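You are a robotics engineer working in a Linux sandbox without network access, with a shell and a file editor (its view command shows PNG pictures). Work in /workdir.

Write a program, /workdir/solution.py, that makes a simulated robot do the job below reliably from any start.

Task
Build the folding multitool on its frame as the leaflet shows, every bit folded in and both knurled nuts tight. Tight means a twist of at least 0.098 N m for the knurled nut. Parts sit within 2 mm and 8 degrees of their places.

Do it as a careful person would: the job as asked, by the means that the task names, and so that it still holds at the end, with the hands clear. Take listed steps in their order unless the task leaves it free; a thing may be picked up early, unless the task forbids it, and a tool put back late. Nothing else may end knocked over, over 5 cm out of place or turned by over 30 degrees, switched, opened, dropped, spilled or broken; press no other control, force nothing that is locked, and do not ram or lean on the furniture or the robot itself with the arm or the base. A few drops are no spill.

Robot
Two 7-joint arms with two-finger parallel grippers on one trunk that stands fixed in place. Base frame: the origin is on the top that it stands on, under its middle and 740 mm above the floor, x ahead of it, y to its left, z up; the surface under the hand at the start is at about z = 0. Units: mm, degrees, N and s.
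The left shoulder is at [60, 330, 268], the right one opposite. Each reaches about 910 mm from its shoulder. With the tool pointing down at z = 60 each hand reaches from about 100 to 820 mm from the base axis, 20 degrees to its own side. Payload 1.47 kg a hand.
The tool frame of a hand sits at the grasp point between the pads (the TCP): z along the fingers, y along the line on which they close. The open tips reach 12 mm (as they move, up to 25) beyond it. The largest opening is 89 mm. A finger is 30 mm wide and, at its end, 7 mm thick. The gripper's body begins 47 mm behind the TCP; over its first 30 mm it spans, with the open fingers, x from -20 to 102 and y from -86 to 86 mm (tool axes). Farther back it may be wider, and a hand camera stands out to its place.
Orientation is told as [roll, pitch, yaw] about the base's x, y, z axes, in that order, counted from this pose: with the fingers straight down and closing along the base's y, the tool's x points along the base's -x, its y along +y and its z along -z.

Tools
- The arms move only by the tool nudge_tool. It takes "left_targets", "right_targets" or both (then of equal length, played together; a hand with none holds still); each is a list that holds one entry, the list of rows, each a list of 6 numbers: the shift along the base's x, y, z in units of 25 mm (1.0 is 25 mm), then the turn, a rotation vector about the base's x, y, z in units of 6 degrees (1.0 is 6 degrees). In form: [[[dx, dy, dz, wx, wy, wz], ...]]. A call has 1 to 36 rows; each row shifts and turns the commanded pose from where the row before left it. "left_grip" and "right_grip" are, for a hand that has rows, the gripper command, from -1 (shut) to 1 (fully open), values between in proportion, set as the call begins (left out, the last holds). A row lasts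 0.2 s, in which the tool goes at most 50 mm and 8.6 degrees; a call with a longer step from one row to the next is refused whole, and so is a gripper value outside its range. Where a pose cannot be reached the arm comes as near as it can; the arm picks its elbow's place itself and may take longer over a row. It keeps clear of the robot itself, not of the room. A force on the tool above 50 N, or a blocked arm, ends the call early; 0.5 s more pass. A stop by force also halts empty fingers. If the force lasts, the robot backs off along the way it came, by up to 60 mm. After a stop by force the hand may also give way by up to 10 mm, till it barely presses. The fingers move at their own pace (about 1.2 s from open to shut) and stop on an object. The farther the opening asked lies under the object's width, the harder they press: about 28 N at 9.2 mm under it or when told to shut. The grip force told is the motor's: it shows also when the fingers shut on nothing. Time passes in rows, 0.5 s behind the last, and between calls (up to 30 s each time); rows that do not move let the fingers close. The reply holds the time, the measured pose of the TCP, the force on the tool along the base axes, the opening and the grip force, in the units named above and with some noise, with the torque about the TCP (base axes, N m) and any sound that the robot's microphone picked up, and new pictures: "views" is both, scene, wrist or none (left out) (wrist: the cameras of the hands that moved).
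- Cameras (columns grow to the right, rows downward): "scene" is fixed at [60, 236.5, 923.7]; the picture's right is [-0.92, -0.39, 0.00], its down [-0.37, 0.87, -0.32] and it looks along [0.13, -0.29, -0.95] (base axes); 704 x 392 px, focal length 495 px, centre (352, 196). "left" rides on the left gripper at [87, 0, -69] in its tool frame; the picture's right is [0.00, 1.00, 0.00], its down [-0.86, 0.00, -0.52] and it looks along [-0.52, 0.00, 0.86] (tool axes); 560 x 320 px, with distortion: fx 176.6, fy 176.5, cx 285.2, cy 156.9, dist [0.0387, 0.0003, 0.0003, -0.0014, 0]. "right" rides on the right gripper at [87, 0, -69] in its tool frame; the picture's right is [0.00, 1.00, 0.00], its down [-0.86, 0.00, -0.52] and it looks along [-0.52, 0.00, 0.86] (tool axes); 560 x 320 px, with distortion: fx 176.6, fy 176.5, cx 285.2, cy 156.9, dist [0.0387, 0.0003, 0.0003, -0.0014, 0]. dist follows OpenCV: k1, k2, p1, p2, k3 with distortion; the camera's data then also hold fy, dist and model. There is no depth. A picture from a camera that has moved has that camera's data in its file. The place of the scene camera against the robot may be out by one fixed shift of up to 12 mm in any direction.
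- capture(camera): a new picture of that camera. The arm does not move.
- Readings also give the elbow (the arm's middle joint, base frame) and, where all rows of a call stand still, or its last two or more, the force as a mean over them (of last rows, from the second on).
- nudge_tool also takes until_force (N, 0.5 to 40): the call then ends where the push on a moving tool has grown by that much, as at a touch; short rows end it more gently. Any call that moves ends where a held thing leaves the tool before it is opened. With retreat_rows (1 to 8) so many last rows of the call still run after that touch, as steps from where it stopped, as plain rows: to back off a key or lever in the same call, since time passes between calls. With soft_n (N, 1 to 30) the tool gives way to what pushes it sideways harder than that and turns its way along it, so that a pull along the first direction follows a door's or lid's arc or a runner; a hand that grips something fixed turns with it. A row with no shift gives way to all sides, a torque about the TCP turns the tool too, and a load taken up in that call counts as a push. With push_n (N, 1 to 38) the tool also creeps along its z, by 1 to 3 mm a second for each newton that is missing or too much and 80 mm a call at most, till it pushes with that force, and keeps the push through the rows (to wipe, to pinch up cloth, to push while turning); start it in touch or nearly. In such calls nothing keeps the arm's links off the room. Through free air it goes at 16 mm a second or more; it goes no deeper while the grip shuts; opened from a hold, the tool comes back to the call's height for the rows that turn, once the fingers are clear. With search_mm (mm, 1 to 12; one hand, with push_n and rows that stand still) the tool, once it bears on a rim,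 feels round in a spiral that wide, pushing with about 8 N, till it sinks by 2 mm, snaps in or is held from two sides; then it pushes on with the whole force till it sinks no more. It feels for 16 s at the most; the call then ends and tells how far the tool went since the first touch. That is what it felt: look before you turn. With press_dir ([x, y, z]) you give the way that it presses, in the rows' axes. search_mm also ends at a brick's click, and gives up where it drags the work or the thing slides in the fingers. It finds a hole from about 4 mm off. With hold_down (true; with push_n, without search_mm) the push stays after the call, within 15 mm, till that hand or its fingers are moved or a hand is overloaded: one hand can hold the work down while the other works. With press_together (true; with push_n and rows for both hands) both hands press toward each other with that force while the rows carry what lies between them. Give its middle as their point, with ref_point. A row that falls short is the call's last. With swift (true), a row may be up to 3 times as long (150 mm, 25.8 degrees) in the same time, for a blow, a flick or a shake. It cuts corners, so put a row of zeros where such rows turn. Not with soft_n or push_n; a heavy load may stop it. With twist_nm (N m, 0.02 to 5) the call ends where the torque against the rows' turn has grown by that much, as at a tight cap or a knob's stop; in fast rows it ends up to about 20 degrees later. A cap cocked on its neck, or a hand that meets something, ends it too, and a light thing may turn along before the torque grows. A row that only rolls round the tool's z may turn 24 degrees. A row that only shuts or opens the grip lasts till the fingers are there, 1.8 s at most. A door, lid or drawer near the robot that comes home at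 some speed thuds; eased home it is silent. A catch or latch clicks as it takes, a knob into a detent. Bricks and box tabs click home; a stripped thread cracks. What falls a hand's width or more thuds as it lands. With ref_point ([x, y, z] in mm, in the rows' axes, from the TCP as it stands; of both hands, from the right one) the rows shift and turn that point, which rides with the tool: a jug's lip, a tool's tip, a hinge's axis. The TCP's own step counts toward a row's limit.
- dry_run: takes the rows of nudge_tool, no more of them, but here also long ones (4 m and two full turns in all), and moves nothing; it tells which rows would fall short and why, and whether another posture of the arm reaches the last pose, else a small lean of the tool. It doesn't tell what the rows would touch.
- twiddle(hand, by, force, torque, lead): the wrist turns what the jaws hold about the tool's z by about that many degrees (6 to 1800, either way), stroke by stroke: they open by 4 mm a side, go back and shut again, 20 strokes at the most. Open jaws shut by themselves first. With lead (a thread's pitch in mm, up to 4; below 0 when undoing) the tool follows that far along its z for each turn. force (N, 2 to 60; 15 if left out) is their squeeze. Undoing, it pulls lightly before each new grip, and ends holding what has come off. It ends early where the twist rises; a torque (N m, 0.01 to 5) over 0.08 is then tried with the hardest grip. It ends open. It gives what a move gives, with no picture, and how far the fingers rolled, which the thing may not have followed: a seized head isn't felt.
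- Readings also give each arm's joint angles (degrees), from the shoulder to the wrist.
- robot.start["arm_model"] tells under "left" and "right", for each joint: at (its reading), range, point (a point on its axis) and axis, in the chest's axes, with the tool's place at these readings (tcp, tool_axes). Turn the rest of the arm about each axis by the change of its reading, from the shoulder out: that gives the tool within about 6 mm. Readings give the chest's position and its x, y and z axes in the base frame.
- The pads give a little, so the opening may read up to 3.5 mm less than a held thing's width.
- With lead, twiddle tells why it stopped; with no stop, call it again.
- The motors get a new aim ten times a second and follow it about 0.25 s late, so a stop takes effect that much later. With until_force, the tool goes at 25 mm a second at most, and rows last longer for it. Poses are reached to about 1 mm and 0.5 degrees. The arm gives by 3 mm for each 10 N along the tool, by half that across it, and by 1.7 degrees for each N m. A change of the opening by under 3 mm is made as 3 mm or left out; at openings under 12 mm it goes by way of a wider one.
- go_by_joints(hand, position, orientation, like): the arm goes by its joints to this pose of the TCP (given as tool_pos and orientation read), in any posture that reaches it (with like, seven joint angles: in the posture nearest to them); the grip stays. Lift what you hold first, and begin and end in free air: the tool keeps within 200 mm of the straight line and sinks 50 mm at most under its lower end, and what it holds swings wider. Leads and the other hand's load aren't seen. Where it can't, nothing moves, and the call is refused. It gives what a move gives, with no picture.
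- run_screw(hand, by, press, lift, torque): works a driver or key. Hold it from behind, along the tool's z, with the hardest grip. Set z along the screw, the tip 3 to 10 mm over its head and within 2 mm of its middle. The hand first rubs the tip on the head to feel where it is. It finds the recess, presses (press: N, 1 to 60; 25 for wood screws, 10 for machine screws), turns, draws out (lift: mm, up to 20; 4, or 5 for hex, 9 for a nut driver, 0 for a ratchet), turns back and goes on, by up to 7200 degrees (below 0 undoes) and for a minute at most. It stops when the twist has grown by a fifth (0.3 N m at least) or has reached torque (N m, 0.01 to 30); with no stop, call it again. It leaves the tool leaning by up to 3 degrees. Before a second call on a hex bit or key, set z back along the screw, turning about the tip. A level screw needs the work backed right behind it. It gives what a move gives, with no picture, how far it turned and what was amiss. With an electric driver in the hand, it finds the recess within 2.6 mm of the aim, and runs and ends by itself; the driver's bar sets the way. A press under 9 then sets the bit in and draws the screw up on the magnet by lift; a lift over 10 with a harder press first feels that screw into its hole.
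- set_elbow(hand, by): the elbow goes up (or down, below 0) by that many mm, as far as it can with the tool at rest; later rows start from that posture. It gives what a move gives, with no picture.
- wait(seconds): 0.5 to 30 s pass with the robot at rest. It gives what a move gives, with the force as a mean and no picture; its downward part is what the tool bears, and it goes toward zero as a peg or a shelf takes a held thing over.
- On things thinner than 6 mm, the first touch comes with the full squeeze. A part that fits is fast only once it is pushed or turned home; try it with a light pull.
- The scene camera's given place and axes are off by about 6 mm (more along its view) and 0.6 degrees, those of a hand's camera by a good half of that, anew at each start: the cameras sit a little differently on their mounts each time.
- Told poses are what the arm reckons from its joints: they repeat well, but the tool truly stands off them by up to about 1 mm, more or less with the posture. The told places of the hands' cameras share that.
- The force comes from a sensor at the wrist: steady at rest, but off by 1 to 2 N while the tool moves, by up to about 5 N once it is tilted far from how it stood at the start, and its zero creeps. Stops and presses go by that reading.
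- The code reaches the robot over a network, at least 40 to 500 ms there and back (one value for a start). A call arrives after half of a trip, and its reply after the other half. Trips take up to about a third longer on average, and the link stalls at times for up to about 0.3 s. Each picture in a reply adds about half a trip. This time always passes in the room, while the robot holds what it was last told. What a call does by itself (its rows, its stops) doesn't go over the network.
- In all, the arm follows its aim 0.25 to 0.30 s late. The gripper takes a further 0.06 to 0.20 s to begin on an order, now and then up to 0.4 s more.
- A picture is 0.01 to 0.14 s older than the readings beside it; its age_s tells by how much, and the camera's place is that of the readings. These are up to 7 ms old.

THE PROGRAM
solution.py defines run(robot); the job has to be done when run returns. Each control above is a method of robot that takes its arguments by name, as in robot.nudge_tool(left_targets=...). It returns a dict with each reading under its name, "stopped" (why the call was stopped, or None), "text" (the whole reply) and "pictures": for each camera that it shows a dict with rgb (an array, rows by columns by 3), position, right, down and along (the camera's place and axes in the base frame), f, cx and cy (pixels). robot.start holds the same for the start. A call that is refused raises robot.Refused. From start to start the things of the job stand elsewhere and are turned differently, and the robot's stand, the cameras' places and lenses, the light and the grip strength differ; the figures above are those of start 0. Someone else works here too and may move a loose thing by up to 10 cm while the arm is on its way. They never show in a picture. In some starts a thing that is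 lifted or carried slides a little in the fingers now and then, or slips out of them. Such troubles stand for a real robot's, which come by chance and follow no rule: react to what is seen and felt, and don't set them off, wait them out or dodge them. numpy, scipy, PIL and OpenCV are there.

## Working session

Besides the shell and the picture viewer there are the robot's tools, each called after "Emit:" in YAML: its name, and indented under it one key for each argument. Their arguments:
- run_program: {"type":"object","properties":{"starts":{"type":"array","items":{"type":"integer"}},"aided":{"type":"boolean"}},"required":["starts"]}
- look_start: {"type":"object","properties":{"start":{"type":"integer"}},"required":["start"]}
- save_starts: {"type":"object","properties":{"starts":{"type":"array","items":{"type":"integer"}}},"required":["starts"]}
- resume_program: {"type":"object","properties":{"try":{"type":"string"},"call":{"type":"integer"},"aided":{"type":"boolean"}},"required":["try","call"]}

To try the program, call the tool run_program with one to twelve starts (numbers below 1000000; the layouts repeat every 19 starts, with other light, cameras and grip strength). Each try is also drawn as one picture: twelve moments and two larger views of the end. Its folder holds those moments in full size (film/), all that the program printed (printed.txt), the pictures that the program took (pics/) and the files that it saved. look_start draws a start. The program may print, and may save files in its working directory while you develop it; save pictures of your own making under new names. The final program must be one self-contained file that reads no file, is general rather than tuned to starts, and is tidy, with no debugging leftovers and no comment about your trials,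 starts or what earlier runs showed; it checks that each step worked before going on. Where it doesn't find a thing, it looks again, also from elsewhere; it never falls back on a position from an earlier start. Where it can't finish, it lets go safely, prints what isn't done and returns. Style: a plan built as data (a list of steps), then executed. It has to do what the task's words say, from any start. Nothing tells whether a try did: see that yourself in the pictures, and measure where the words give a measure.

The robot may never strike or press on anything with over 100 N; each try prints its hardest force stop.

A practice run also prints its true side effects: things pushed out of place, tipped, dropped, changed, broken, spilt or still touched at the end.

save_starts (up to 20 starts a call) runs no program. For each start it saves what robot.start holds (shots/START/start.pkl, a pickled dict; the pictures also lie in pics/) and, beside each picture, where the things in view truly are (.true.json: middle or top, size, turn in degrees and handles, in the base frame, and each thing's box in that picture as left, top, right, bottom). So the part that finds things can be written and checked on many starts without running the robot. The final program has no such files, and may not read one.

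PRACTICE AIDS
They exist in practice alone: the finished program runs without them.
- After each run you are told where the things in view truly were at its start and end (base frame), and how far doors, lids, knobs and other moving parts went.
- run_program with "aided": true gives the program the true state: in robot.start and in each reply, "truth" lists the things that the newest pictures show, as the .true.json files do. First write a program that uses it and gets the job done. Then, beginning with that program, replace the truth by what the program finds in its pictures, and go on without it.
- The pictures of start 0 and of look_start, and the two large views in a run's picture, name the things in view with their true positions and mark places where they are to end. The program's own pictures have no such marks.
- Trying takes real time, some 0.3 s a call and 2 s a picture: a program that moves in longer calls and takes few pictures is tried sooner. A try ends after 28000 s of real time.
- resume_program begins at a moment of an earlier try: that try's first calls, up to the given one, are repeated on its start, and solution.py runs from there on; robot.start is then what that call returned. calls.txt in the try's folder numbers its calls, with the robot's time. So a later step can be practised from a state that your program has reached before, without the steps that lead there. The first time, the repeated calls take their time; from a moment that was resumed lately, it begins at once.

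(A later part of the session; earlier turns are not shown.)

View /workdir/runs/018_start3/film.png

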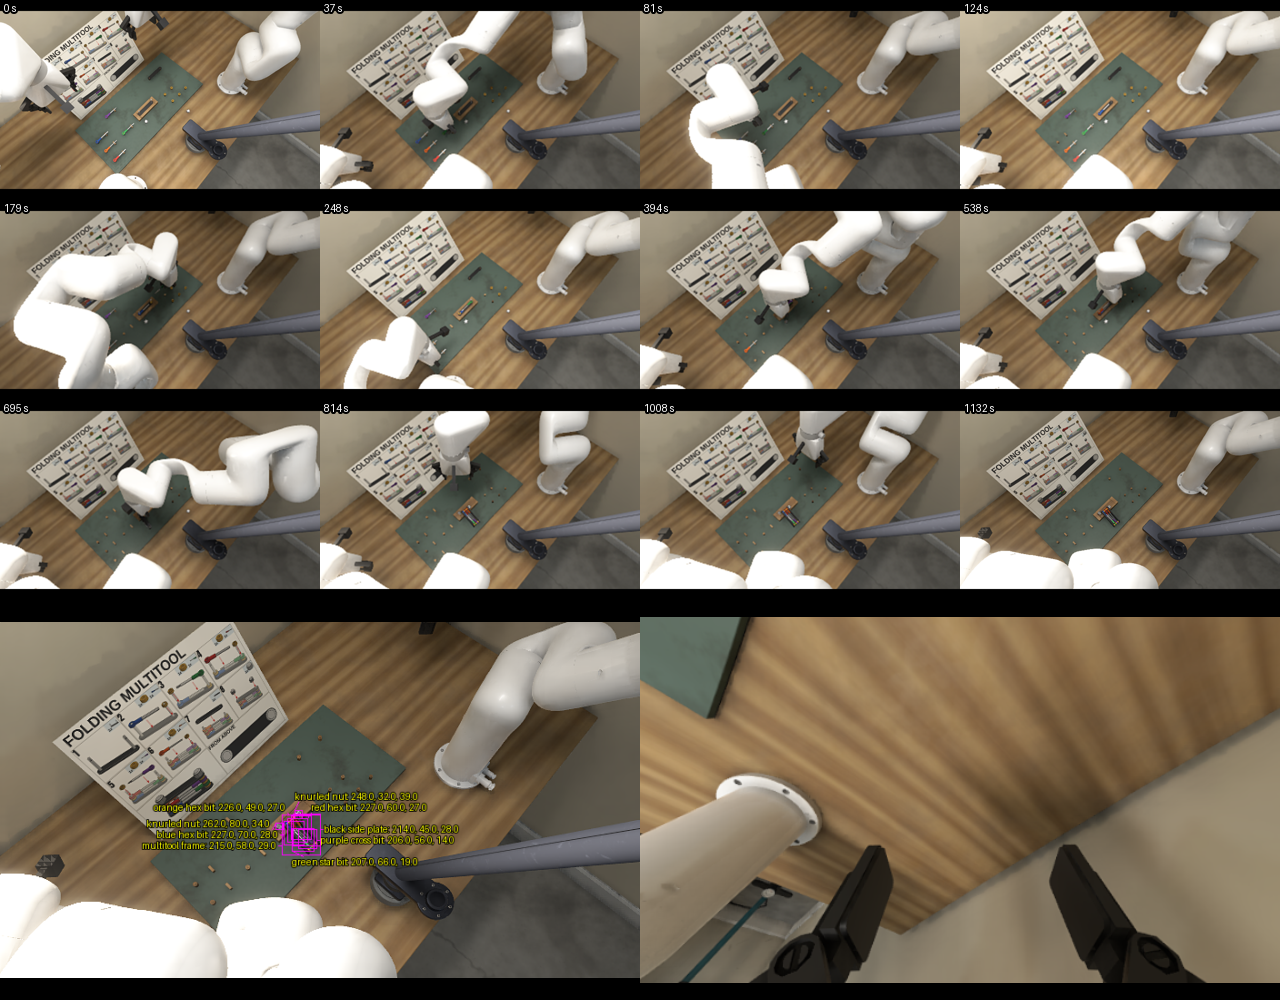

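```bash
cd /workdir; ls; ls dev runs | head -100; wc -l src/*; cat src/10_base.py src/20_view.py
```

```text
dev
pics
runs
shots
solution.py
src
start0
v
dev:
arm0.py
base0.py
base1.py
build.sh
cal.pkl
cal2.pkl
crop.py
debug.py
ed.py
exp1.py
exp2.py
exp3.py
exp4.py
exp5.py
leaf.py
lib.py
plan.py
sheet.py
show.sh
t_a.py
t_cal.py
t_cal2.py
t_col.py
t_dim.py
t_find.py
t_post.py

runs:
002_start0
003_start0
004_start0
005_start0
006_start0
007_start0
008_start0
009_start1
010_start1
011_start0
011_start1
011_start2
011_start3
011_start4
011_start5
011_start6
011_start7
012_start13
012_start14
012_start2
012_start5
013_start2
014_start19
014_start22
014_start23
014_start25
014_start26
014_start28
014_start29
014_start30
014_start31
014_start34
014_start35
014_start36
015_start4
016_start13
016_start2
016_start3
016_start7
017_start2
018_start13
018_start2
018_start3
018_start7
   91 src/10_base.py
  132 src/20_view.py
  194 src/30_shape.py
  141 src/40_arm.py
  169 src/50_bench.py
  342 src/60_job.py
   50 src/70_plan.py
 1119 total
from collections import namedtuple
from functools import cached_property
from itertools import product

import cv2
import numpy as np
from numpy.lib.stride_tricks import sliding_window_view
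from scipy.optimize import least_squares
from scipy.spatial.transform import Rotation

# Lengths are in mm, angles in degrees, places in the robot's base frame.
UP = np.array([0.0, 0.0, 1.0])


# ---------------------------------------------------------------- geometry

def turn(vector):
    return Rotation.from_rotvec(np.array(vector, float), degrees=True).as_matrix()


def rotvec(matrix):
    return Rotation.from_matrix(matrix).as_rotvec(degrees=True)


def wrap(angle, period=360.0):
    return (angle + period / 2) % period - period / 2


def heading(yaw):
    return np.array([np.cos(np.radians(yaw)), np.sin(np.radians(yaw)), 0.0])


def bearing(vector):
    return float(np.degrees(np.arctan2(vector[1], vector[0])))


def apart(a, b):
    """Distance between places, seen from above."""
    return np.linalg.norm((np.asarray(a) - np.asarray(b))[..., :2], axis=-1)


def lifted(place, z):
    return np.array([place[0], place[1], z], float)


def lattice(xs, ys):
    return np.stack(np.meshgrid(xs, ys, [0.0], indexing='ij'), -1)[:, :, 0]


def disc(radius, step):
    span = step * np.arange(-(radius // step), radius // step + 1)
    points = lattice(span, span).reshape(-1, 3)
    return points[apart(points, 0) <= radius + step / 2]


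class Frame:
    """A place and an attitude."""

    def __init__(self, origin, axes):
        self.origin, self.axes = np.array(origin, float), axes

    @classmethod
    def level(cls, origin, yaw):
        return cls(origin, turn(UP * yaw))

    @property
    def yaw(self):
        return bearing(self.axes[:, 0])

    @property
    def tilt(self):
        return float(np.degrees(np.arccos(np.clip(self.axes[2, 2], -1, 1))))

    def outer(self, points):
        return self.origin + np.asarray(points, float) @ self.axes.T

    def inner(self, points):
        return (np.asarray(points, float) - self.origin) @ self.axes

    def moved(self, by):
        """Shifted by by[:3] and turned by by[3:], both in the frame's own axes."""
        return Frame(self.outer(by[:3]), self.axes @ turn(by[3:]))

    def turned(self, angle):
        return self.moved([0, 0, 0, 0, 0, angle])

    def carrying(self, other):
        return Frame(self.outer(other.origin), self.axes @ other.axes)

    def seeing(self, other):
        return Frame(self.inner(other.origin), self.axes.T @ other.axes)


# ---------------------------------------------------------------- pictures

BOARD_COLOUR = np.array([96, 110, 100], np.float32)


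def sample(image, pixels, method=cv2.INTER_LINEAR):
    pixels = np.asarray(pixels, np.float32)
    grid = pixels if pixels.ndim == 3 else pixels[None]
    values = cv2.remap(image, grid[..., 0], grid[..., 1], method)
    return values if pixels.ndim == 3 else values[0]


def camera_frame(picture):
    axes = np.array([picture[key] for key in ('right', 'down', 'along')], float).T
    return Frame(picture['position'], Rotation.from_matrix(axes).as_matrix())


class View:
    """One picture with the camera that took it. The mount corrects the camera's told place."""

    def __init__(self, picture, told, mount, board_colour=None, finger_corners=None):
        self.rgb = np.asarray(picture['rgb'], np.float32)
        self.told, self.camera = told, told.moved(mount)
        self.focal = np.array([picture['f'], picture.get('fy', picture['f'])])
        self.centre = np.array([picture['cx'], picture['cy']])
        self.lens = np.zeros(5) if picture.get('dist') is None else picture['dist']
        self.fingers = None if finger_corners is None else self.project(finger_corners)
        self.board_colour = self.greenest_colour() if board_colour is None else board_colour
        smooth = cv2.GaussianBlur(self.rgb, (0, 0), 0.6)
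        self.du = cv2.Scharr(smooth, -1, 1, 0) / 32
        self.dv = cv2.Scharr(smooth, -1, 0, 1) / 32
        uu, vv, uv = ((a * b).sum(2) for a, b in ((self.du, self.du), (self.dv, self.dv), (self.du, self.dv)))
        grain = np.sqrt(np.percentile(uu + vv, 40)) + 0.7
        self.sway = np.dstack([uu - vv, 2 * uv]) / (uu + vv + (2.5 * grain) ** 2)[..., None]
        self.tints = {}

    def greenest_colour(self):
        """The colour of the green board, as this camera renders it."""
        pixels = self.project(lattice(np.arange(80, 460, 4), np.arange(-350, 350, 4)).reshape(-1, 3))
        colours = sample(cv2.blur(self.rgb, (5, 5)), pixels[self.shows(pixels)]) + 1
        warmth = np.log(colours[:, 0] / colours[:, 1])
        return np.median(colours[warmth <= np.percentile(warmth, 10) + 0.1], 0)

    @cached_property
    def hsv(self):
        balanced = cv2.GaussianBlur(self.rgb, (0, 0), 0.7) * (BOARD_COLOUR / self.board_colour)
        return cv2.split(cv2.cvtColor(balanced.astype(np.float32), cv2.COLOR_RGB2HSV))

    @cached_property
    def contrast(self):
        """How much brighter each pixel is than its surroundings, in blue, where board and table are alike."""
        blue = self.rgb[..., 2]
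        return np.log((cv2.GaussianBlur(blue, (0, 0), 0.7) + 5) / (cv2.medianBlur(blue.astype(np.uint8), 61) + 5.0))

    def tinted(self, tint):
        if tint not in self.tints:
            self.tints[tint] = tint(self).astype(np.float32)
        return self.tints[tint]

    def project(self, points):
        local = self.camera.inner(points)
        depth = np.maximum(local[..., 2], 1.0)
        x, y = local[..., 0] / depth, local[..., 1] / depth
        k1, k2, p1, p2, k3 = self.lens
        r = np.minimum(x * x + y * y, 9.0)
        gain = 1 + r * (k1 + r * (k2 + r * k3))
        bent = np.stack([x * gain + 2 * p1 * x * y + p2 * (r + 2 * x * x),
                         y * gain + 2 * p2 * x * y + p1 * (r + 2 * y * y)], -1)
        return np.where((local[..., 2:] > 1) & (r[..., None] < 4), self.centre + self.focal * bent, -999.0)

    def shows(self, pixels):
        """Which pixels lie in the picture and are not covered by the fingers."""
        shown = ((pixels > 3) & (pixels < np.array(self.rgb.shape[1::-1]) - 4)).all(-1)
        if self.fingers is not None:
            u, v = pixels[..., 0], pixels[..., 1]
            between = (u > self.fingers[:, 0].min() + 2) & (u < self.fingers[:, 0].max() - 2) & (v < 280)
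            shown &= between | (v < self.fingers[:, 1].min() - 3)
        return shown

    def edges(self, points, tangents):
        """Pixels and normals of edge points."""
        pixels = self.project(points)
        along = self.project(points + 0.1 * tangents) - pixels
        along /= np.maximum(np.linalg.norm(along, axis=-1, keepdims=True), 1e-9)
        return pixels, along[..., ::-1] * [1, -1]

    def agreement(self, pixels, normals):
        """Per edge point: 1 where the picture has an edge that runs the same way, about 0 in clutter."""
        sway = sample(self.sway, pixels)
        return sway[..., 0] * (normals[..., 0] ** 2 - normals[..., 1] ** 2) + sway[..., 1] * 2 * normals.prod(-1)

    def mean(self, values, pixels):
        """The mean over the pixels that are shown; less, if most of them are not."""
        shown = self.shows(pixels)
        return (values * shown).sum(-1) / np.maximum(shown.sum(-1), 0.5 * shown.shape[-1])

    def snap(self, pixels, normals, reach):
        """The picture's edges next to edge points, and the trust in each."""
        steps = np.arange(-reach - 0.5, reach + 0.6, 0.25)
        line = pixels[:, None] + steps[:, None] * normals[:, None]
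        du, dv = (sample(image, line, cv2.INTER_CUBIC) for image in (self.du, self.dv))
        slope = np.linalg.norm(du * normals[:, None, :1] + dv * normals[:, None, 1:], axis=2)
        before, middle, after = slope[:, :-4], slope[:, 2:-2], slope[:, 4:]
        crest = (middle >= slope[:, 1:-3]) & (middle >= slope[:, 3:-1])
        merit = crest * middle * np.exp(-(steps[2:-2] / reach) ** 2)
        best = np.arange(len(pixels)), merit.argmax(1)
        bend = np.minimum(before[best] - 2 * middle[best] + after[best], -1e-6)
        offset = steps[2:-2][best[1]] + np.clip(0.25 * (before[best] - after[best]) / bend, -0.3, 0.3)
        found = pixels + offset[:, None] * normals
        trust = (merit[best] > 0) * self.shows(pixels) * np.clip(self.agreement(found, normals), 0, 1)
        return found, trust


def ramp(values, low, high):
    return np.clip((values - low) / (high - low), 0, 1)


def coloured(hue, spread, saturation):
    def tint(view):
        return np.exp(-(wrap(view.hsv[0] - hue) / spread) ** 4) * ramp(view.hsv[1], saturation - 0.08, saturation + 0.08)
    return tint


def steely(view):
    return ramp(view.contrast, 0.08, 0.4) * ramp(view.hsv[1], 0.32, 0.2)


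def blackish(view):
    greenish = ramp(abs(wrap(view.hsv[0] - 140)), 70, 40) * ramp(view.hsv[1], 0.05, 0.12)
    return ramp(view.contrast, 0.0, -0.35) * ramp(view.hsv[1], 0.35, 0.22) * (1 - 0.7 * greenish)
```

```bash
cd /workdir; cat src/30_shape.py src/40_arm.py
```

```text
# ---------------------------------------------------------------- what the things look like

def arc(x, radius, height, start=0.0, end=360.0, z=0.0):
    """A round wall, as points on its top edge, outward normals and heights. A hole has a negative radius."""
    count = max(4, int(abs(radius) * np.radians(end - start) / 0.8))
    rays = np.array([heading(start + (end - start) * (i + 0.5) / count) for i in range(count)])
    return [x, 0, z] + abs(radius) * rays, np.sign(radius) * rays, np.full(count, float(height))


def wall(a, b, height, z=0.0, spacing=1.0):
    """A straight wall whose outside is on the right on the way from a to b."""
    a, b = lifted(a, z), lifted(b, z)
    count = max(2, int(apart(a, b) / spacing))
    points = a + np.outer((np.arange(count) + 0.5) / count, b - a)
    return points, np.tile(np.cross(b - a, UP) / apart(a, b), (count, 1)), np.full(count, float(height))


def flanks(start, end, half, height, z=0.0, spacing=1.0):
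    return wall((start, -half), (end, -half), height, z, spacing), wall((end, half), (start, half), height, z, spacing)


class Shape:
    """A thing's look, in its own frame: the origin is on its top face and x runs along it.

    The strokes (from x, to x, half width) cover the patch that has its tint; the walls make its outline.
    The period is the turn after which it looks the same, 0 if it is round.
    """

    def __init__(self, tint, strokes, walls, thick, period):
        self.tint, self.strokes, self.thick, self.period = tint, strokes, thick, period
        self.points, self.normals, self.heights = (np.concatenate(column) for column in zip(*walls))
        self.extent = max(max(-a, b) + half for a, b, half in strokes) + 8
        self.cell = max(1.5, self.extent / 25)
        self.cells = int(self.extent / self.cell)
        points = disc(self.extent, 1.5 * self.cell)
        inside, *sides = self.stencil(points)
        self.inside, self.around = points[inside], points[np.any(sides, 0)]

    def stencil(self, points):
        """Which points lie on the tinted patch, and which just beyond each of its ends and sides."""
        x, y = points[..., 0], points[..., 1]
        beyond = np.min([np.hypot(x - x.clip(a, b), y) - half for a, b, half in self.strokes], 0)
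        band = (beyond > 3) & (beyond < 8)
        past = x - x.clip(self.strokes[0][0], self.strokes[-1][1])
        return beyond < 0, *(band & side for side in (past > abs(y), -past > abs(y), y >= abs(past), -y >= abs(past)))

    def contour(self, frame, view):
        """Points and tangents of the outline in a view: of a wall that faces the camera, its foot."""
        facing = ((frame.inner(view.camera.origin) - self.points) * self.normals).sum(1) > 0
        points = self.points - np.outer(facing * self.heights, UP)
        return frame.outer(points), np.cross(UP, self.normals) @ frame.axes.T

    def merit(self, frame, views, shifts=np.zeros((1, 3))):
        """How well outline and tint suit the views, from 0 to 1, for each shift of the frame."""
        total = 0.0
        for view in views:
            points, tangents = self.contour(frame, view)
            pixels, normals = view.edges(points + shifts[:, None], tangents)
            total = total + 2 * view.mean(view.agreement(pixels, normals), pixels)
            for sign, patch in ((1, self.inside), (-1, self.around)):
                pixels = view.project(frame.outer(patch) + shifts[:, None])
                total = total + sign * view.mean(sample(view.tinted(self.tint), pixels), pixels)
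        return total / (3 * len(views))

    def search(self, frames, shifts, views):
        """The best of all frames, each with each shift."""
        merits = np.array([self.merit(frame, views, shifts) for frame in frames])
        frame, shift = np.unravel_index(merits.argmax(), merits.shape)
        return Frame(frames[frame].origin + shifts[shift], frames[frame].axes)

    def fit(self, frame, views, free=(0, 1, 5)):
        """The frame, changed in the free ones of its three shifts and three turns, that suits the edges best."""
        free = list(free)
        local = [(view, frame.inner(points), tangents @ frame.axes)
                 for view in views for points, tangents in [self.contour(frame, view)]]

        def placed(values):
            by = np.zeros(6)
            by[free] = values
            return frame.moved(by)

        def contours(values):
            trial = placed(values)
            return [(view, trial.outer(points), tangents @ trial.axes.T) for view, points, tangents in local]

        return placed(adjust(contours, np.zeros(len(free)), np.array([3, 3, 3, 10, 10, 10.0])[free]))

    @cached_property
    def templates(self):
        """The stencil on a grid, for every tenth degree of yaw: the yaws and weights (yaw, region, cell)."""
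        near = self.cell * np.arange(-self.cells, self.cells + 1)
        yaws = np.arange(0, max(self.period, 1), 10)
        masks = np.float32([self.stencil(lattice(near, near).reshape(-1, 3) @ turn(UP * yaw)) for yaw in yaws])
        return yaws, masks / masks.sum(2, keepdims=True)

    def spot(self, view, centre, reach, allowed=None):
        """The places round the centre, at its height, where the tint has this shape: (score, frame), best first."""
        span = np.arange(-reach - self.extent, reach + self.extent, self.cell)
        grid = centre + lattice(span, span)
        pixels = view.project(grid)
        valid = view.shows(pixels)
        if allowed:
            valid[valid] = allowed(grid[valid])
        plan = sample(view.tinted(self.tint), pixels) * valid
        size = self.strokes[0][2] / self.cell
        blobs = cv2.GaussianBlur(plan, (0, 0), 0.7 * size) - cv2.GaussianBlur(plan, (0, 0), 1.8 * size)
        blobs *= apart(grid, centre) < reach
        at = np.nonzero(blobs > max(0.03, np.sort(blobs, None)[-4000:][0]))
        yaws, weights = self.templates
        window = (2 * self.cells + 1,) * 2
        inside, around = (sliding_window_view(np.pad(image, self.cells), window)[at].reshape(-1, weights.shape[2])
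                          for image in (plan, plan + np.float32(0.3) * ~valid))
        scores = inside @ weights[:, 0].T - np.max([around @ weights[:, side].T for side in range(1, 5)], 0)
        places, best, spots = grid[at], scores.max(1), []
        while len(spots) < 8 and best.max(initial=0) > 0.15:
            i = best.argmax()
            spots.append((float(best[i]), Frame.level(places[i], yaws[scores[i].argmax()])))
            best[apart(places, places[i]) < 11] = 0
        return spots


def adjust(contours, start, spread, reaches=(2.0, 1.5, 1.0, 1.0)):
    """Fit parameters so that contours(parameters), a list of (view, points, tangents), lie on the pictures' edges."""
    values = np.array(start, float)
    for reach in reaches:
        marks = []
        for view, points, tangents in contours(values):
            pixels, normals = view.edges(points, tangents)
            marks.append((normals, *view.snap(pixels, normals, reach)))

        def misses(trial):
            parts = [((view.project(points) - found) * normals).sum(1).clip(-9, 9) * trust
                     for (view, points, _), (normals, found, trust) in zip(contours(trial), marks)]
            return np.concatenate(parts + [0.3 * (trial - start) / spread])

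        values = least_squares(misses, values, loss='soft_l1', f_scale=0.2 * reach, max_nfev=8).x
    return values


def bit_shape(tint):
    walls = [arc(0, 7, 5, 35, 325), arc(0, -2.7, 0), *flanks(8, 23, 3.5, 5), wall((24, -3), (24, 3), 0),
             *flanks(27, 52, 2, 0, -2.5, 2)]
    return Shape(tint, [(0, 0, 7), (0, 20.5, 3.5)], walls, 5.0, 360)


BOARD_TOP, PEG_TOP, HOLDER_TOP, POST_TOP = 9.0, 21.0, 29.0, 65.0
POST_OFFSET = 37.0
BOARD_SIDES = (-280.0, 280.0), (-160.0, 110.0)  # in the holder's frame: x to the left, y toward the robot

HOLDER = Shape(coloured(35, 28, 0.22), [(-42, 42, 20)],
               [*flanks(-58.4, 58.4, 19.85, 0, spacing=2), wall((59.9, -18.3), (59.9, 18.3), 0),
                wall((-59.9, 18.3), (-59.9, -18.3), 0)], 20.0, 180)
POST = Shape(steely, [(0, 0, 2)], [arc(0, 1.6, 0), arc(0, 2.5, 0, z=-0.9)], 36.0, 0)
BITS = {'blue': bit_shape(coloured(221, 25, 0.35)), 'green': bit_shape(coloured(135, 28, 0.38)),
        'red': bit_shape(coloured(0, 12, 0.4)), 'purple': bit_shape(coloured(277, 25, 0.28)),
        'orange': bit_shape(coloured(21, 9, 0.58))}
SPACER = Shape(coloured(42, 11, 0.5), [(0, 0, 6)], [arc(0, 6, 5), arc(0, -2.7, 0)], 5.0, 0)
PLATE = Shape(blackish, [(-37, 37, 8)],
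              [*flanks(-37, 37, 8, 4, spacing=2), arc(37, 8, 4, -90, 90), arc(-37, 8, 4, 90, 270),
               arc(37, -2.7, 0), arc(-37, -2.7, 0)], 4.0, 180)
NUT = Shape(steely, [(0, 0, 7)], [arc(0, 5.2, 0), arc(0, 7.9, 6.8, z=-3.7)], 10.5, 0)
NUT_UPSIDE_DOWN = Shape(steely, [(0, 0, 7)], [arc(0, 7.9, 0), arc(0, -2.4, 0)], 10.5, 0)


def calibrate(views, holder):
    """The correction of a hand camera's told place, and the holder's frame, from several views of the holder."""
    corners = lattice((-50, 50), (-20, 20)).reshape(-1, 3)
    seen = []
    for view in views:
        shifts = np.concatenate([disc(15, 1.5) + UP * rise for rise in (-12, -6, 0, 6, 12)])
        frame = HOLDER.fit(HOLDER.search([holder], shifts, [view]), [view], (0, 1, 2, 5))
        seen.append(view.project(frame.outer(corners)))
    spread = np.array([3, 3, 3, 0.5, 0.5, 0.5, 20, 20, 20])

    def placed(values):
        for view in views:
            view.camera = view.told.moved(values[:6])
        return holder.moved([*values[6:8], 0, 0, 0, values[8]])

    def misses(values):
        points = placed(values).outer(corners)
        parts = [(view.project(points) - pixels).ravel() for view, pixels in zip(views, seen)]
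        return np.concatenate(parts + [0.3 * values / spread])

    def contours(values):
        frame = placed(values)
        return [(view, *HOLDER.contour(frame, view)) for view in views]

    values = least_squares(misses, np.zeros(9), loss='soft_l1').x
    values = least_squares(misses, values, loss='cauchy').x
    values = adjust(contours, values, 10 * spread, (1.5, 1.0, 1.0))
    return values[:6], placed(values)


# ---------------------------------------------------------------- the hands

TIP = 25.2  # how far the shut finger tips reach beyond the TCP
CAMERA_OFFSET = 87.0
WIDE_OPEN = 89.0
CLEAR = 76.0  # finger tips and what they hold pass over the posts at this height
ARM_FEET = {'left': np.array([60.0, 330.0, 0.0]), 'right': np.array([60.0, -330.0, 0.0])}
COLUMNS = [np.zeros(3), *ARM_FEET.values()]  # where the robot's trunk and arms stand on the table


class Trouble(Exception):
    """A step went wrong in a way that another try may mend."""


class Dropped(Trouble):
    """The held part has left the fingers."""


class Pose(Frame):
    """A hand's pose, at its finger tips: x points away from its camera, y is the closing line, z runs up the fingers.

    The spin is the yaw as the wrist has it, so it may lie beyond half a turn. The lean is a rotation vector.
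    """

    def __init__(self, tip, spin, lean=(0.0, 0.0, 0.0)):
        self.spin, self.lean = float(spin), np.array(lean, float)
        super().__init__(tip, turn(lean) @ turn(UP * spin))

    def shifted(self, by):
        return Pose(self.origin + by, self.spin, self.lean)

    def at_height(self, z):
        return self.shifted(UP * (z - self.origin[2]))

    def raised(self, z):
        return self.at_height(max(z, self.origin[2]))

    def toward(self, other, share):
        pairs = (self.origin, other.origin), (self.spin, other.spin), (self.lean, other.lean)
        return Pose(*(a + (b - a) * share for a, b in pairs))


def waypoints(poses, step, swing):
    way = list(poses[:1])
    for a, b in zip(poses, poses[1:]):
        angle = abs(b.spin - a.spin) + np.linalg.norm(b.lean - a.lean)
        count = int(np.ceil(max(np.linalg.norm(b.origin - a.origin) / step, angle / swing)))
        way += [a.toward(b, (i + 1) / count) for i in range(count)]
    return way


def rows_along(way):
    return [[*map(float, (b.outer(TIP * UP) - a.outer(TIP * UP)) / 25), *map(float, rotvec(b.axes @ a.axes.T) / 6)]
            for a, b in zip(way, way[1:])]


class Hand:
    """One arm. Rows go on from the commanded pose, the aim; the measured pose scatters round it."""

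    def __init__(self, robot, name):
        self.robot, self.name, self.side = robot, name, 1 if name == 'left' else -1
        self.mount, self.board_colour = np.zeros(6), None
        self.load = None
        self.read(robot.start)
        self.camera = self.pose.seeing(camera_frame(robot.start['pictures'][name]))

    def spin_for(self, yaw, place, wrist=0.0):
        """The spin with this yaw at which the last joint comes nearest to the given angle."""
        near = bearing(place - ARM_FEET[self.name]) + self.side * (wrist + 170)
        return near + wrap(yaw - near)

    def read(self, reply, aim=None):
        axes = Rotation.from_euler('xyz', reply[f'{self.name}_orientation'], degrees=True).as_matrix()
        hinge = np.cross(UP, axes[:, 2])
        size = np.linalg.norm(hinge)
        lean = hinge / max(size, 1e-9) * np.degrees(np.arctan2(size, axes[2, 2]))
        tcp = np.array(reply[f'{self.name}_tool_pos'], float)
        spin = self.spin_for(rotvec(turn(-lean) @ axes)[2], tcp + 250 * axes[:, 2], reply[f'{self.name}_joint angles'][6])
        self.pose = Pose(tcp - TIP * axes[:, 2], spin, lean)
        self.gap = reply[f'{self.name}_finger_gap']
        self.on_aim = aim is not None and not reply.get('stopped') and np.linalg.norm(aim.origin - self.pose.origin) < 2.5
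        self.readings = self.readings + 1 if self.on_aim else 1
        self.aim = aim.toward(self.pose, 1 / min(self.readings, 6)) if self.on_aim else self.pose
        return reply.get('stopped')

    def nudge(self, way, gap=None, **options):
        if gap is not None:
            options[f'{self.name}_grip'] = float(np.clip((gap + 0.6) / 45 - 1, -1, 1))
        reply = self.robot.nudge_tool(**{f'{self.name}_targets': [rows_along([self.aim, *way])]}, **options)
        stopped = self.read(reply, way[-1])
        if self.load and self.gap < 2:
            raise Dropped('the part slipped out of the fingers')
        return stopped

    def move(self, *poses, step=40.0, gap=None, touch=None):
        """Go through the poses. With touch (N), stop at a push that hard and tell whether there was one."""
        options = {} if touch is None else {'until_force': touch}
        way = waypoints([self.aim, *poses], step, 8.0)[1:] + [poses[-1]] * (touch is None)
        misses = 0
        while way:
            part, way = way[:28], way[28:]
            stopped = self.nudge(waypoints([self.aim, part[0]], 45.0, 8.3)[1:-1] + part, gap, **options)
            if stopped and touch is not None:
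                return True
            if stopped:
                raise Trouble(f'the {self.name} arm was stopped: {stopped}')
            if not self.on_aim and touch is None:
                misses += 1
                if misses > 2 or np.linalg.norm(self.pose.origin - part[-1].origin) > 40:
                    raise Trouble(f'the {self.name} arm fell short of its aim')
                way = way or part[-1:]
        return False

    def grip(self, gap):
        stopped = self.nudge([self.aim], gap)
        if stopped:
            raise Trouble(f'the {self.name} fingers were stopped: {stopped}')

    def reaches(self, *poses):
        rows = rows_along(waypoints([self.aim, *poses], 120.0, 45.0))
        return not rows or 'every row is in reach' in self.robot.dry_run(**{f'{self.name}_targets': [rows]})['text']

    def look(self):
        picture = self.robot.capture(camera=self.name)['pictures'][self.name]
        corners = self.pose.outer([[-15, -self.gap / 2, 0], [-15, self.gap / 2, 0]])
        view = View(picture, self.pose.carrying(self.camera), self.mount, self.board_colour, corners)
        self.board_colour = view.board_colour
        return view

    def looking_at(self, place, yaw, z=CLEAR, back=0.0):
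        """The pose with the camera straight above a place, or that far short of it."""
        tip = lifted(place, z) + (CAMERA_OFFSET - back) * heading(yaw)
        return Pose(tip, self.spin_for(yaw, tip))

    def raise_elbow(self):
        try:
            self.read(self.robot.set_elbow(hand=self.name, by=300))
        except self.robot.Refused:
            pass
```

```bash
cd /workdir; cat src/50_bench.py
```

```text
# ---------------------------------------------------------------- what stands where

class Kind:
    """A kind of part: its shapes (the right way up first), where the fingers may take it and how wide it is there
    (the proper place first), and the pegs (place, radius) that it rests on at first."""

    def __init__(self, name, shapes, holds, pegs, count=1):
        self.name, self.shapes, self.holds, self.pegs, self.count = name, shapes, holds, pegs, count
        self.shape = shapes[0]


KINDS = {kind.name: kind for kind in [
    *(Kind(f'{colour} bit', [shape], [(0, 14), (23, 7), (38, 4)], [(0, 4.5), (45, 7)]) for colour, shape in BITS.items()),
    Kind('spacer', [SPACER], [(0, 12)], [(0, 4.5)], 5),
    Kind('plate', [PLATE], [(0, 16), (25, 16), (-25, 16), (40, 16), (-40, 16)], [(-37, 4.5), (37, 4.5)]),
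    Kind('nut', [NUT, NUT_UPSIDE_DOWN], [(0, 16)], [], 2)]}


class Thing:
    """A part with its frame: in the room if it lies loose, in the hand if it is held."""

    def __init__(self, kind, frame, score=1.0, shape=None):
        self.kind, self.frame, self.score, self.shape = kind, frame, score, shape or kind.shape


def hand_hull(gap):
    """Outermost points of a hand: finger tips, finger links, the box on its back and its camera."""
    return np.array([[x, side * y, z] for side in (-1, 1) for xs, y, z in (
        ((-15, 15), gap / 2 + 7, 0), ((-15, 15), 55 + gap / 3, 68), ((57,), 30, 105), ((-108,), 15, 90)) for x in xs])


def finger_clearance(points, gap, width):
    """How far the nearest of the points (in the hand's frame) stays from the fingers as they shut from gap to width."""
    x, y, z = abs(points[:, 0]), abs(points[:, 1]), points[:, 2]
    outside = gap / 2 + np.interp(z, [0, 8, 14, 38, 68], [7.5, 7.5, 12, 12, 52])
    return float(np.max([x - 15, y - outside, width / 2 - y, -5 * z], 0).min(initial=99))


class Bench:
    """The holder, the board under it, the leaflet behind the board, the loose parts and the empty pegs."""

    def __init__(self):
        self.holder = None
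        self.loose = []
        self.pegs = np.zeros((0, 3))
        self.missing = {kind: kind.count for kind in KINDS.values()}

    def post(self, side):
        return self.holder.outer([side * POST_OFFSET, 0, POST_TOP - HOLDER_TOP])

    def ground(self, points):
        local = self.holder.inner(points)
        over_board = np.all([(low < local[..., i]) & (local[..., i] < high) for i, (low, high) in enumerate(BOARD_SIDES)], 0)
        return BOARD_TOP * over_board

    def room(self, points):
        """How far points are from the leaflet, which leans back behind the board, and from the side walls."""
        leaflet = self.holder.inner(points)[..., 1] - BOARD_SIDES[1][0] + 18 + 0.5 * points[..., 2]
        return np.minimum(leaflet, 630 - abs(points[..., 1]))

    def admits(self, pose, gap):
        return self.holder is None or self.room(pose.outer(hand_hull(gap))).min() > 0

    def unhidden(self, view, kind):
        """A test of the places where a loose part could show: not behind the robot or the work, not on the leaflet."""
        eye = view.camera.origin

        def allowed(points):
            rays = points - eye
            free = (self.room(eye - rays * eye[2] / rays[..., 2:]) > -4) & (points[..., 0] > -30)
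            for foot, radius in zip(COLUMNS, (62, 72, 72)):
                share = ((foot - eye)[:2] * rays[..., :2]).sum(-1) / np.maximum(apart(rays, 0) ** 2, 1)
                free &= apart(eye + share.clip(0, 1)[..., None] * rays, foot) > radius
            for z in np.arange(HOLDER_TOP, POST_TOP + 6, 8):
                local = abs(self.holder.inner(eye + rays * (z - eye[2]) / rays[..., 2:]))
                if kind.name == 'plate':
                    free &= (local[..., 0] > 48) | (local[..., 1] > 11)
                elif kind.count > 1:
                    free &= apart(local, [POST_OFFSET, 0, 0]) > 10
            return free

        return allowed

    def spot(self, kind, view, centre, reach):
        return kind.shape.spot(view, centre, reach, self.unhidden(view, kind))

    def take_stock(self, views, kinds):
        """Note anew where the views suggest parts of these kinds."""
        for kind in kinds:
            found = []
            for view in views:
                below = lifted(view.camera.origin, 15 if kind.name == 'nut' else 20)
                for score, frame in self.spot(kind, view, below, 1.5 * view.camera.origin[2]):
                    slant = apart(frame.origin, below) / view.camera.origin[2]
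                    found.append(Thing(kind, frame, score * (1 - 0.15 * slant)))
            kept = []
            for thing in sorted(found, key=lambda thing: -thing.score):
                if all(apart(thing.frame.origin, other.frame.origin) > 26 for other in kept):
                    kept.append(thing)
            self.loose = [thing for thing in self.loose if thing.kind is not kind] + kept[:self.missing[kind] + 1]

    def likely(self, kind):
        """The loose things that are taken for parts of this kind."""
        things = sorted((thing for thing in self.loose if thing.kind is kind), key=lambda thing: -thing.score)
        return things[:self.missing[kind]]

    def locate(self, shape, rough, views):
        """A thing's frame, from a rough one, a view from above and one from the side."""
        above, turning = views[0], [5] * bool(shape.period)
        turns = [angle + flip for angle in (-8, -4, 0, 4, 8) for flip in range(0, shape.period, 180)] or [0]
        frame = shape.search([rough.turned(angle) for angle in turns], disc(6, 0.8), [above])
        frame = shape.fit(frame, [above], [0, 1, *turning])
        ray = above.camera.origin - frame.origin
        ray /= ray[2]
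        rises = np.outer(np.arange(shape.thick, 62) - frame.origin[2], ray)
        level = shape.fit(shape.search([frame], rises, views), views, [0, 1, 2, *turning])
        drops = np.array([self.ground(level.origin), PEG_TOP, HOLDER_TOP]) + shape.thick - level.origin[2]
        if abs(drops).min() < 2.5:
            level = shape.fit(Frame(level.origin + min(drops, key=abs) * ray, level.axes), [above], [0, 1])
        if not shape.period:
            return level
        pitched = shape.search([frame.moved([0, 0, 0, 0, pitch, 0]) for pitch in range(-42, 43, 6)], rises, views)
        return pitched if shape.merit(pitched, views)[0] > shape.merit(level, views)[0] + 0.05 else level

    def measure(self, thing, views):
        """Find a thing anew in close views. Tells whether it is there."""
        place, roughs = thing.frame.origin, []
        spots = [frame for view in views for _, frame in self.spot(thing.kind, view, place, 30)[:2]]
        for frame in spots + [Frame.level(place, thing.frame.yaw)]:
            if all(apart(frame.origin, other.origin) > 4 for other in roughs):
                roughs.append(frame)
        results = [(shape.merit(frame, views)[0], frame, shape) for shape in thing.kind.shapes
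                   for frame in (self.locate(shape, rough, views) for rough in roughs)]
        merit, frame, shape = max(results, key=lambda result: result[0] - apart(result[1].origin, place) / 150)
        if merit > 0.4:
            thing.score, thing.frame, thing.shape = 1 + merit, frame, shape
        return merit > 0.4

    def remove(self, thing):
        """A thing has been picked up; the pegs that it may have rested on stay."""
        self.loose.remove(thing)
        foot = thing.frame.outer([0, 0, -thing.shape.thick])
        if thing.frame.tilt < 5 and abs(foot[2] - PEG_TOP) < 1:
            for x, radius in thing.kind.pegs:
                rim = thing.frame.outer(arc(x, radius, 0, z=1 - thing.shape.thick)[0])
                self.pegs = np.concatenate([self.pegs, self.holder.inner(rim)])

    def obstacles(self, but=None):
        """Points on top of everything that stands on the table."""
        posts = [arc(side * POST_OFFSET, 8, 0, z=POST_TOP - HOLDER_TOP)[0] for side in (-1, 1)]
        (left, right), (far, near) = BOARD_SIDES
        corners = [(left, far), (right, far), (right, near), (left, near)]
        rim = [wall(a, b, 0, BOARD_TOP - HOLDER_TOP, 4)[0] for a, b in zip(corners, np.roll(corners, 1, 0))]
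        things = [thing.frame.outer(thing.shape.points) for kind in KINDS.values() for thing in self.likely(kind) if thing is not but]
        return np.concatenate([self.holder.outer(np.concatenate([HOLDER.points, self.pegs, *posts, *rim])), *things])

    def free_place(self):
        """The frame of the roomiest place on the board near the holder."""
        obstacles = self.obstacles()
        places = self.holder.outer(lattice(np.arange(-90, 91, 15), (-105, -90, -75, 60, 70)).reshape(-1, 3))
        body = lattice((-45, -20, 0, 20, 45), (0,)).reshape(-1, 3) @ self.holder.axes.T

        def merit(place):
            room = apart(obstacles[:, None], place + body).min()
            return min(room, 40) - apart(place, self.holder.outer([0, -90, 0])) / 50

        return Frame(lifted(max(places, key=merit), BOARD_TOP), self.holder.axes)
```

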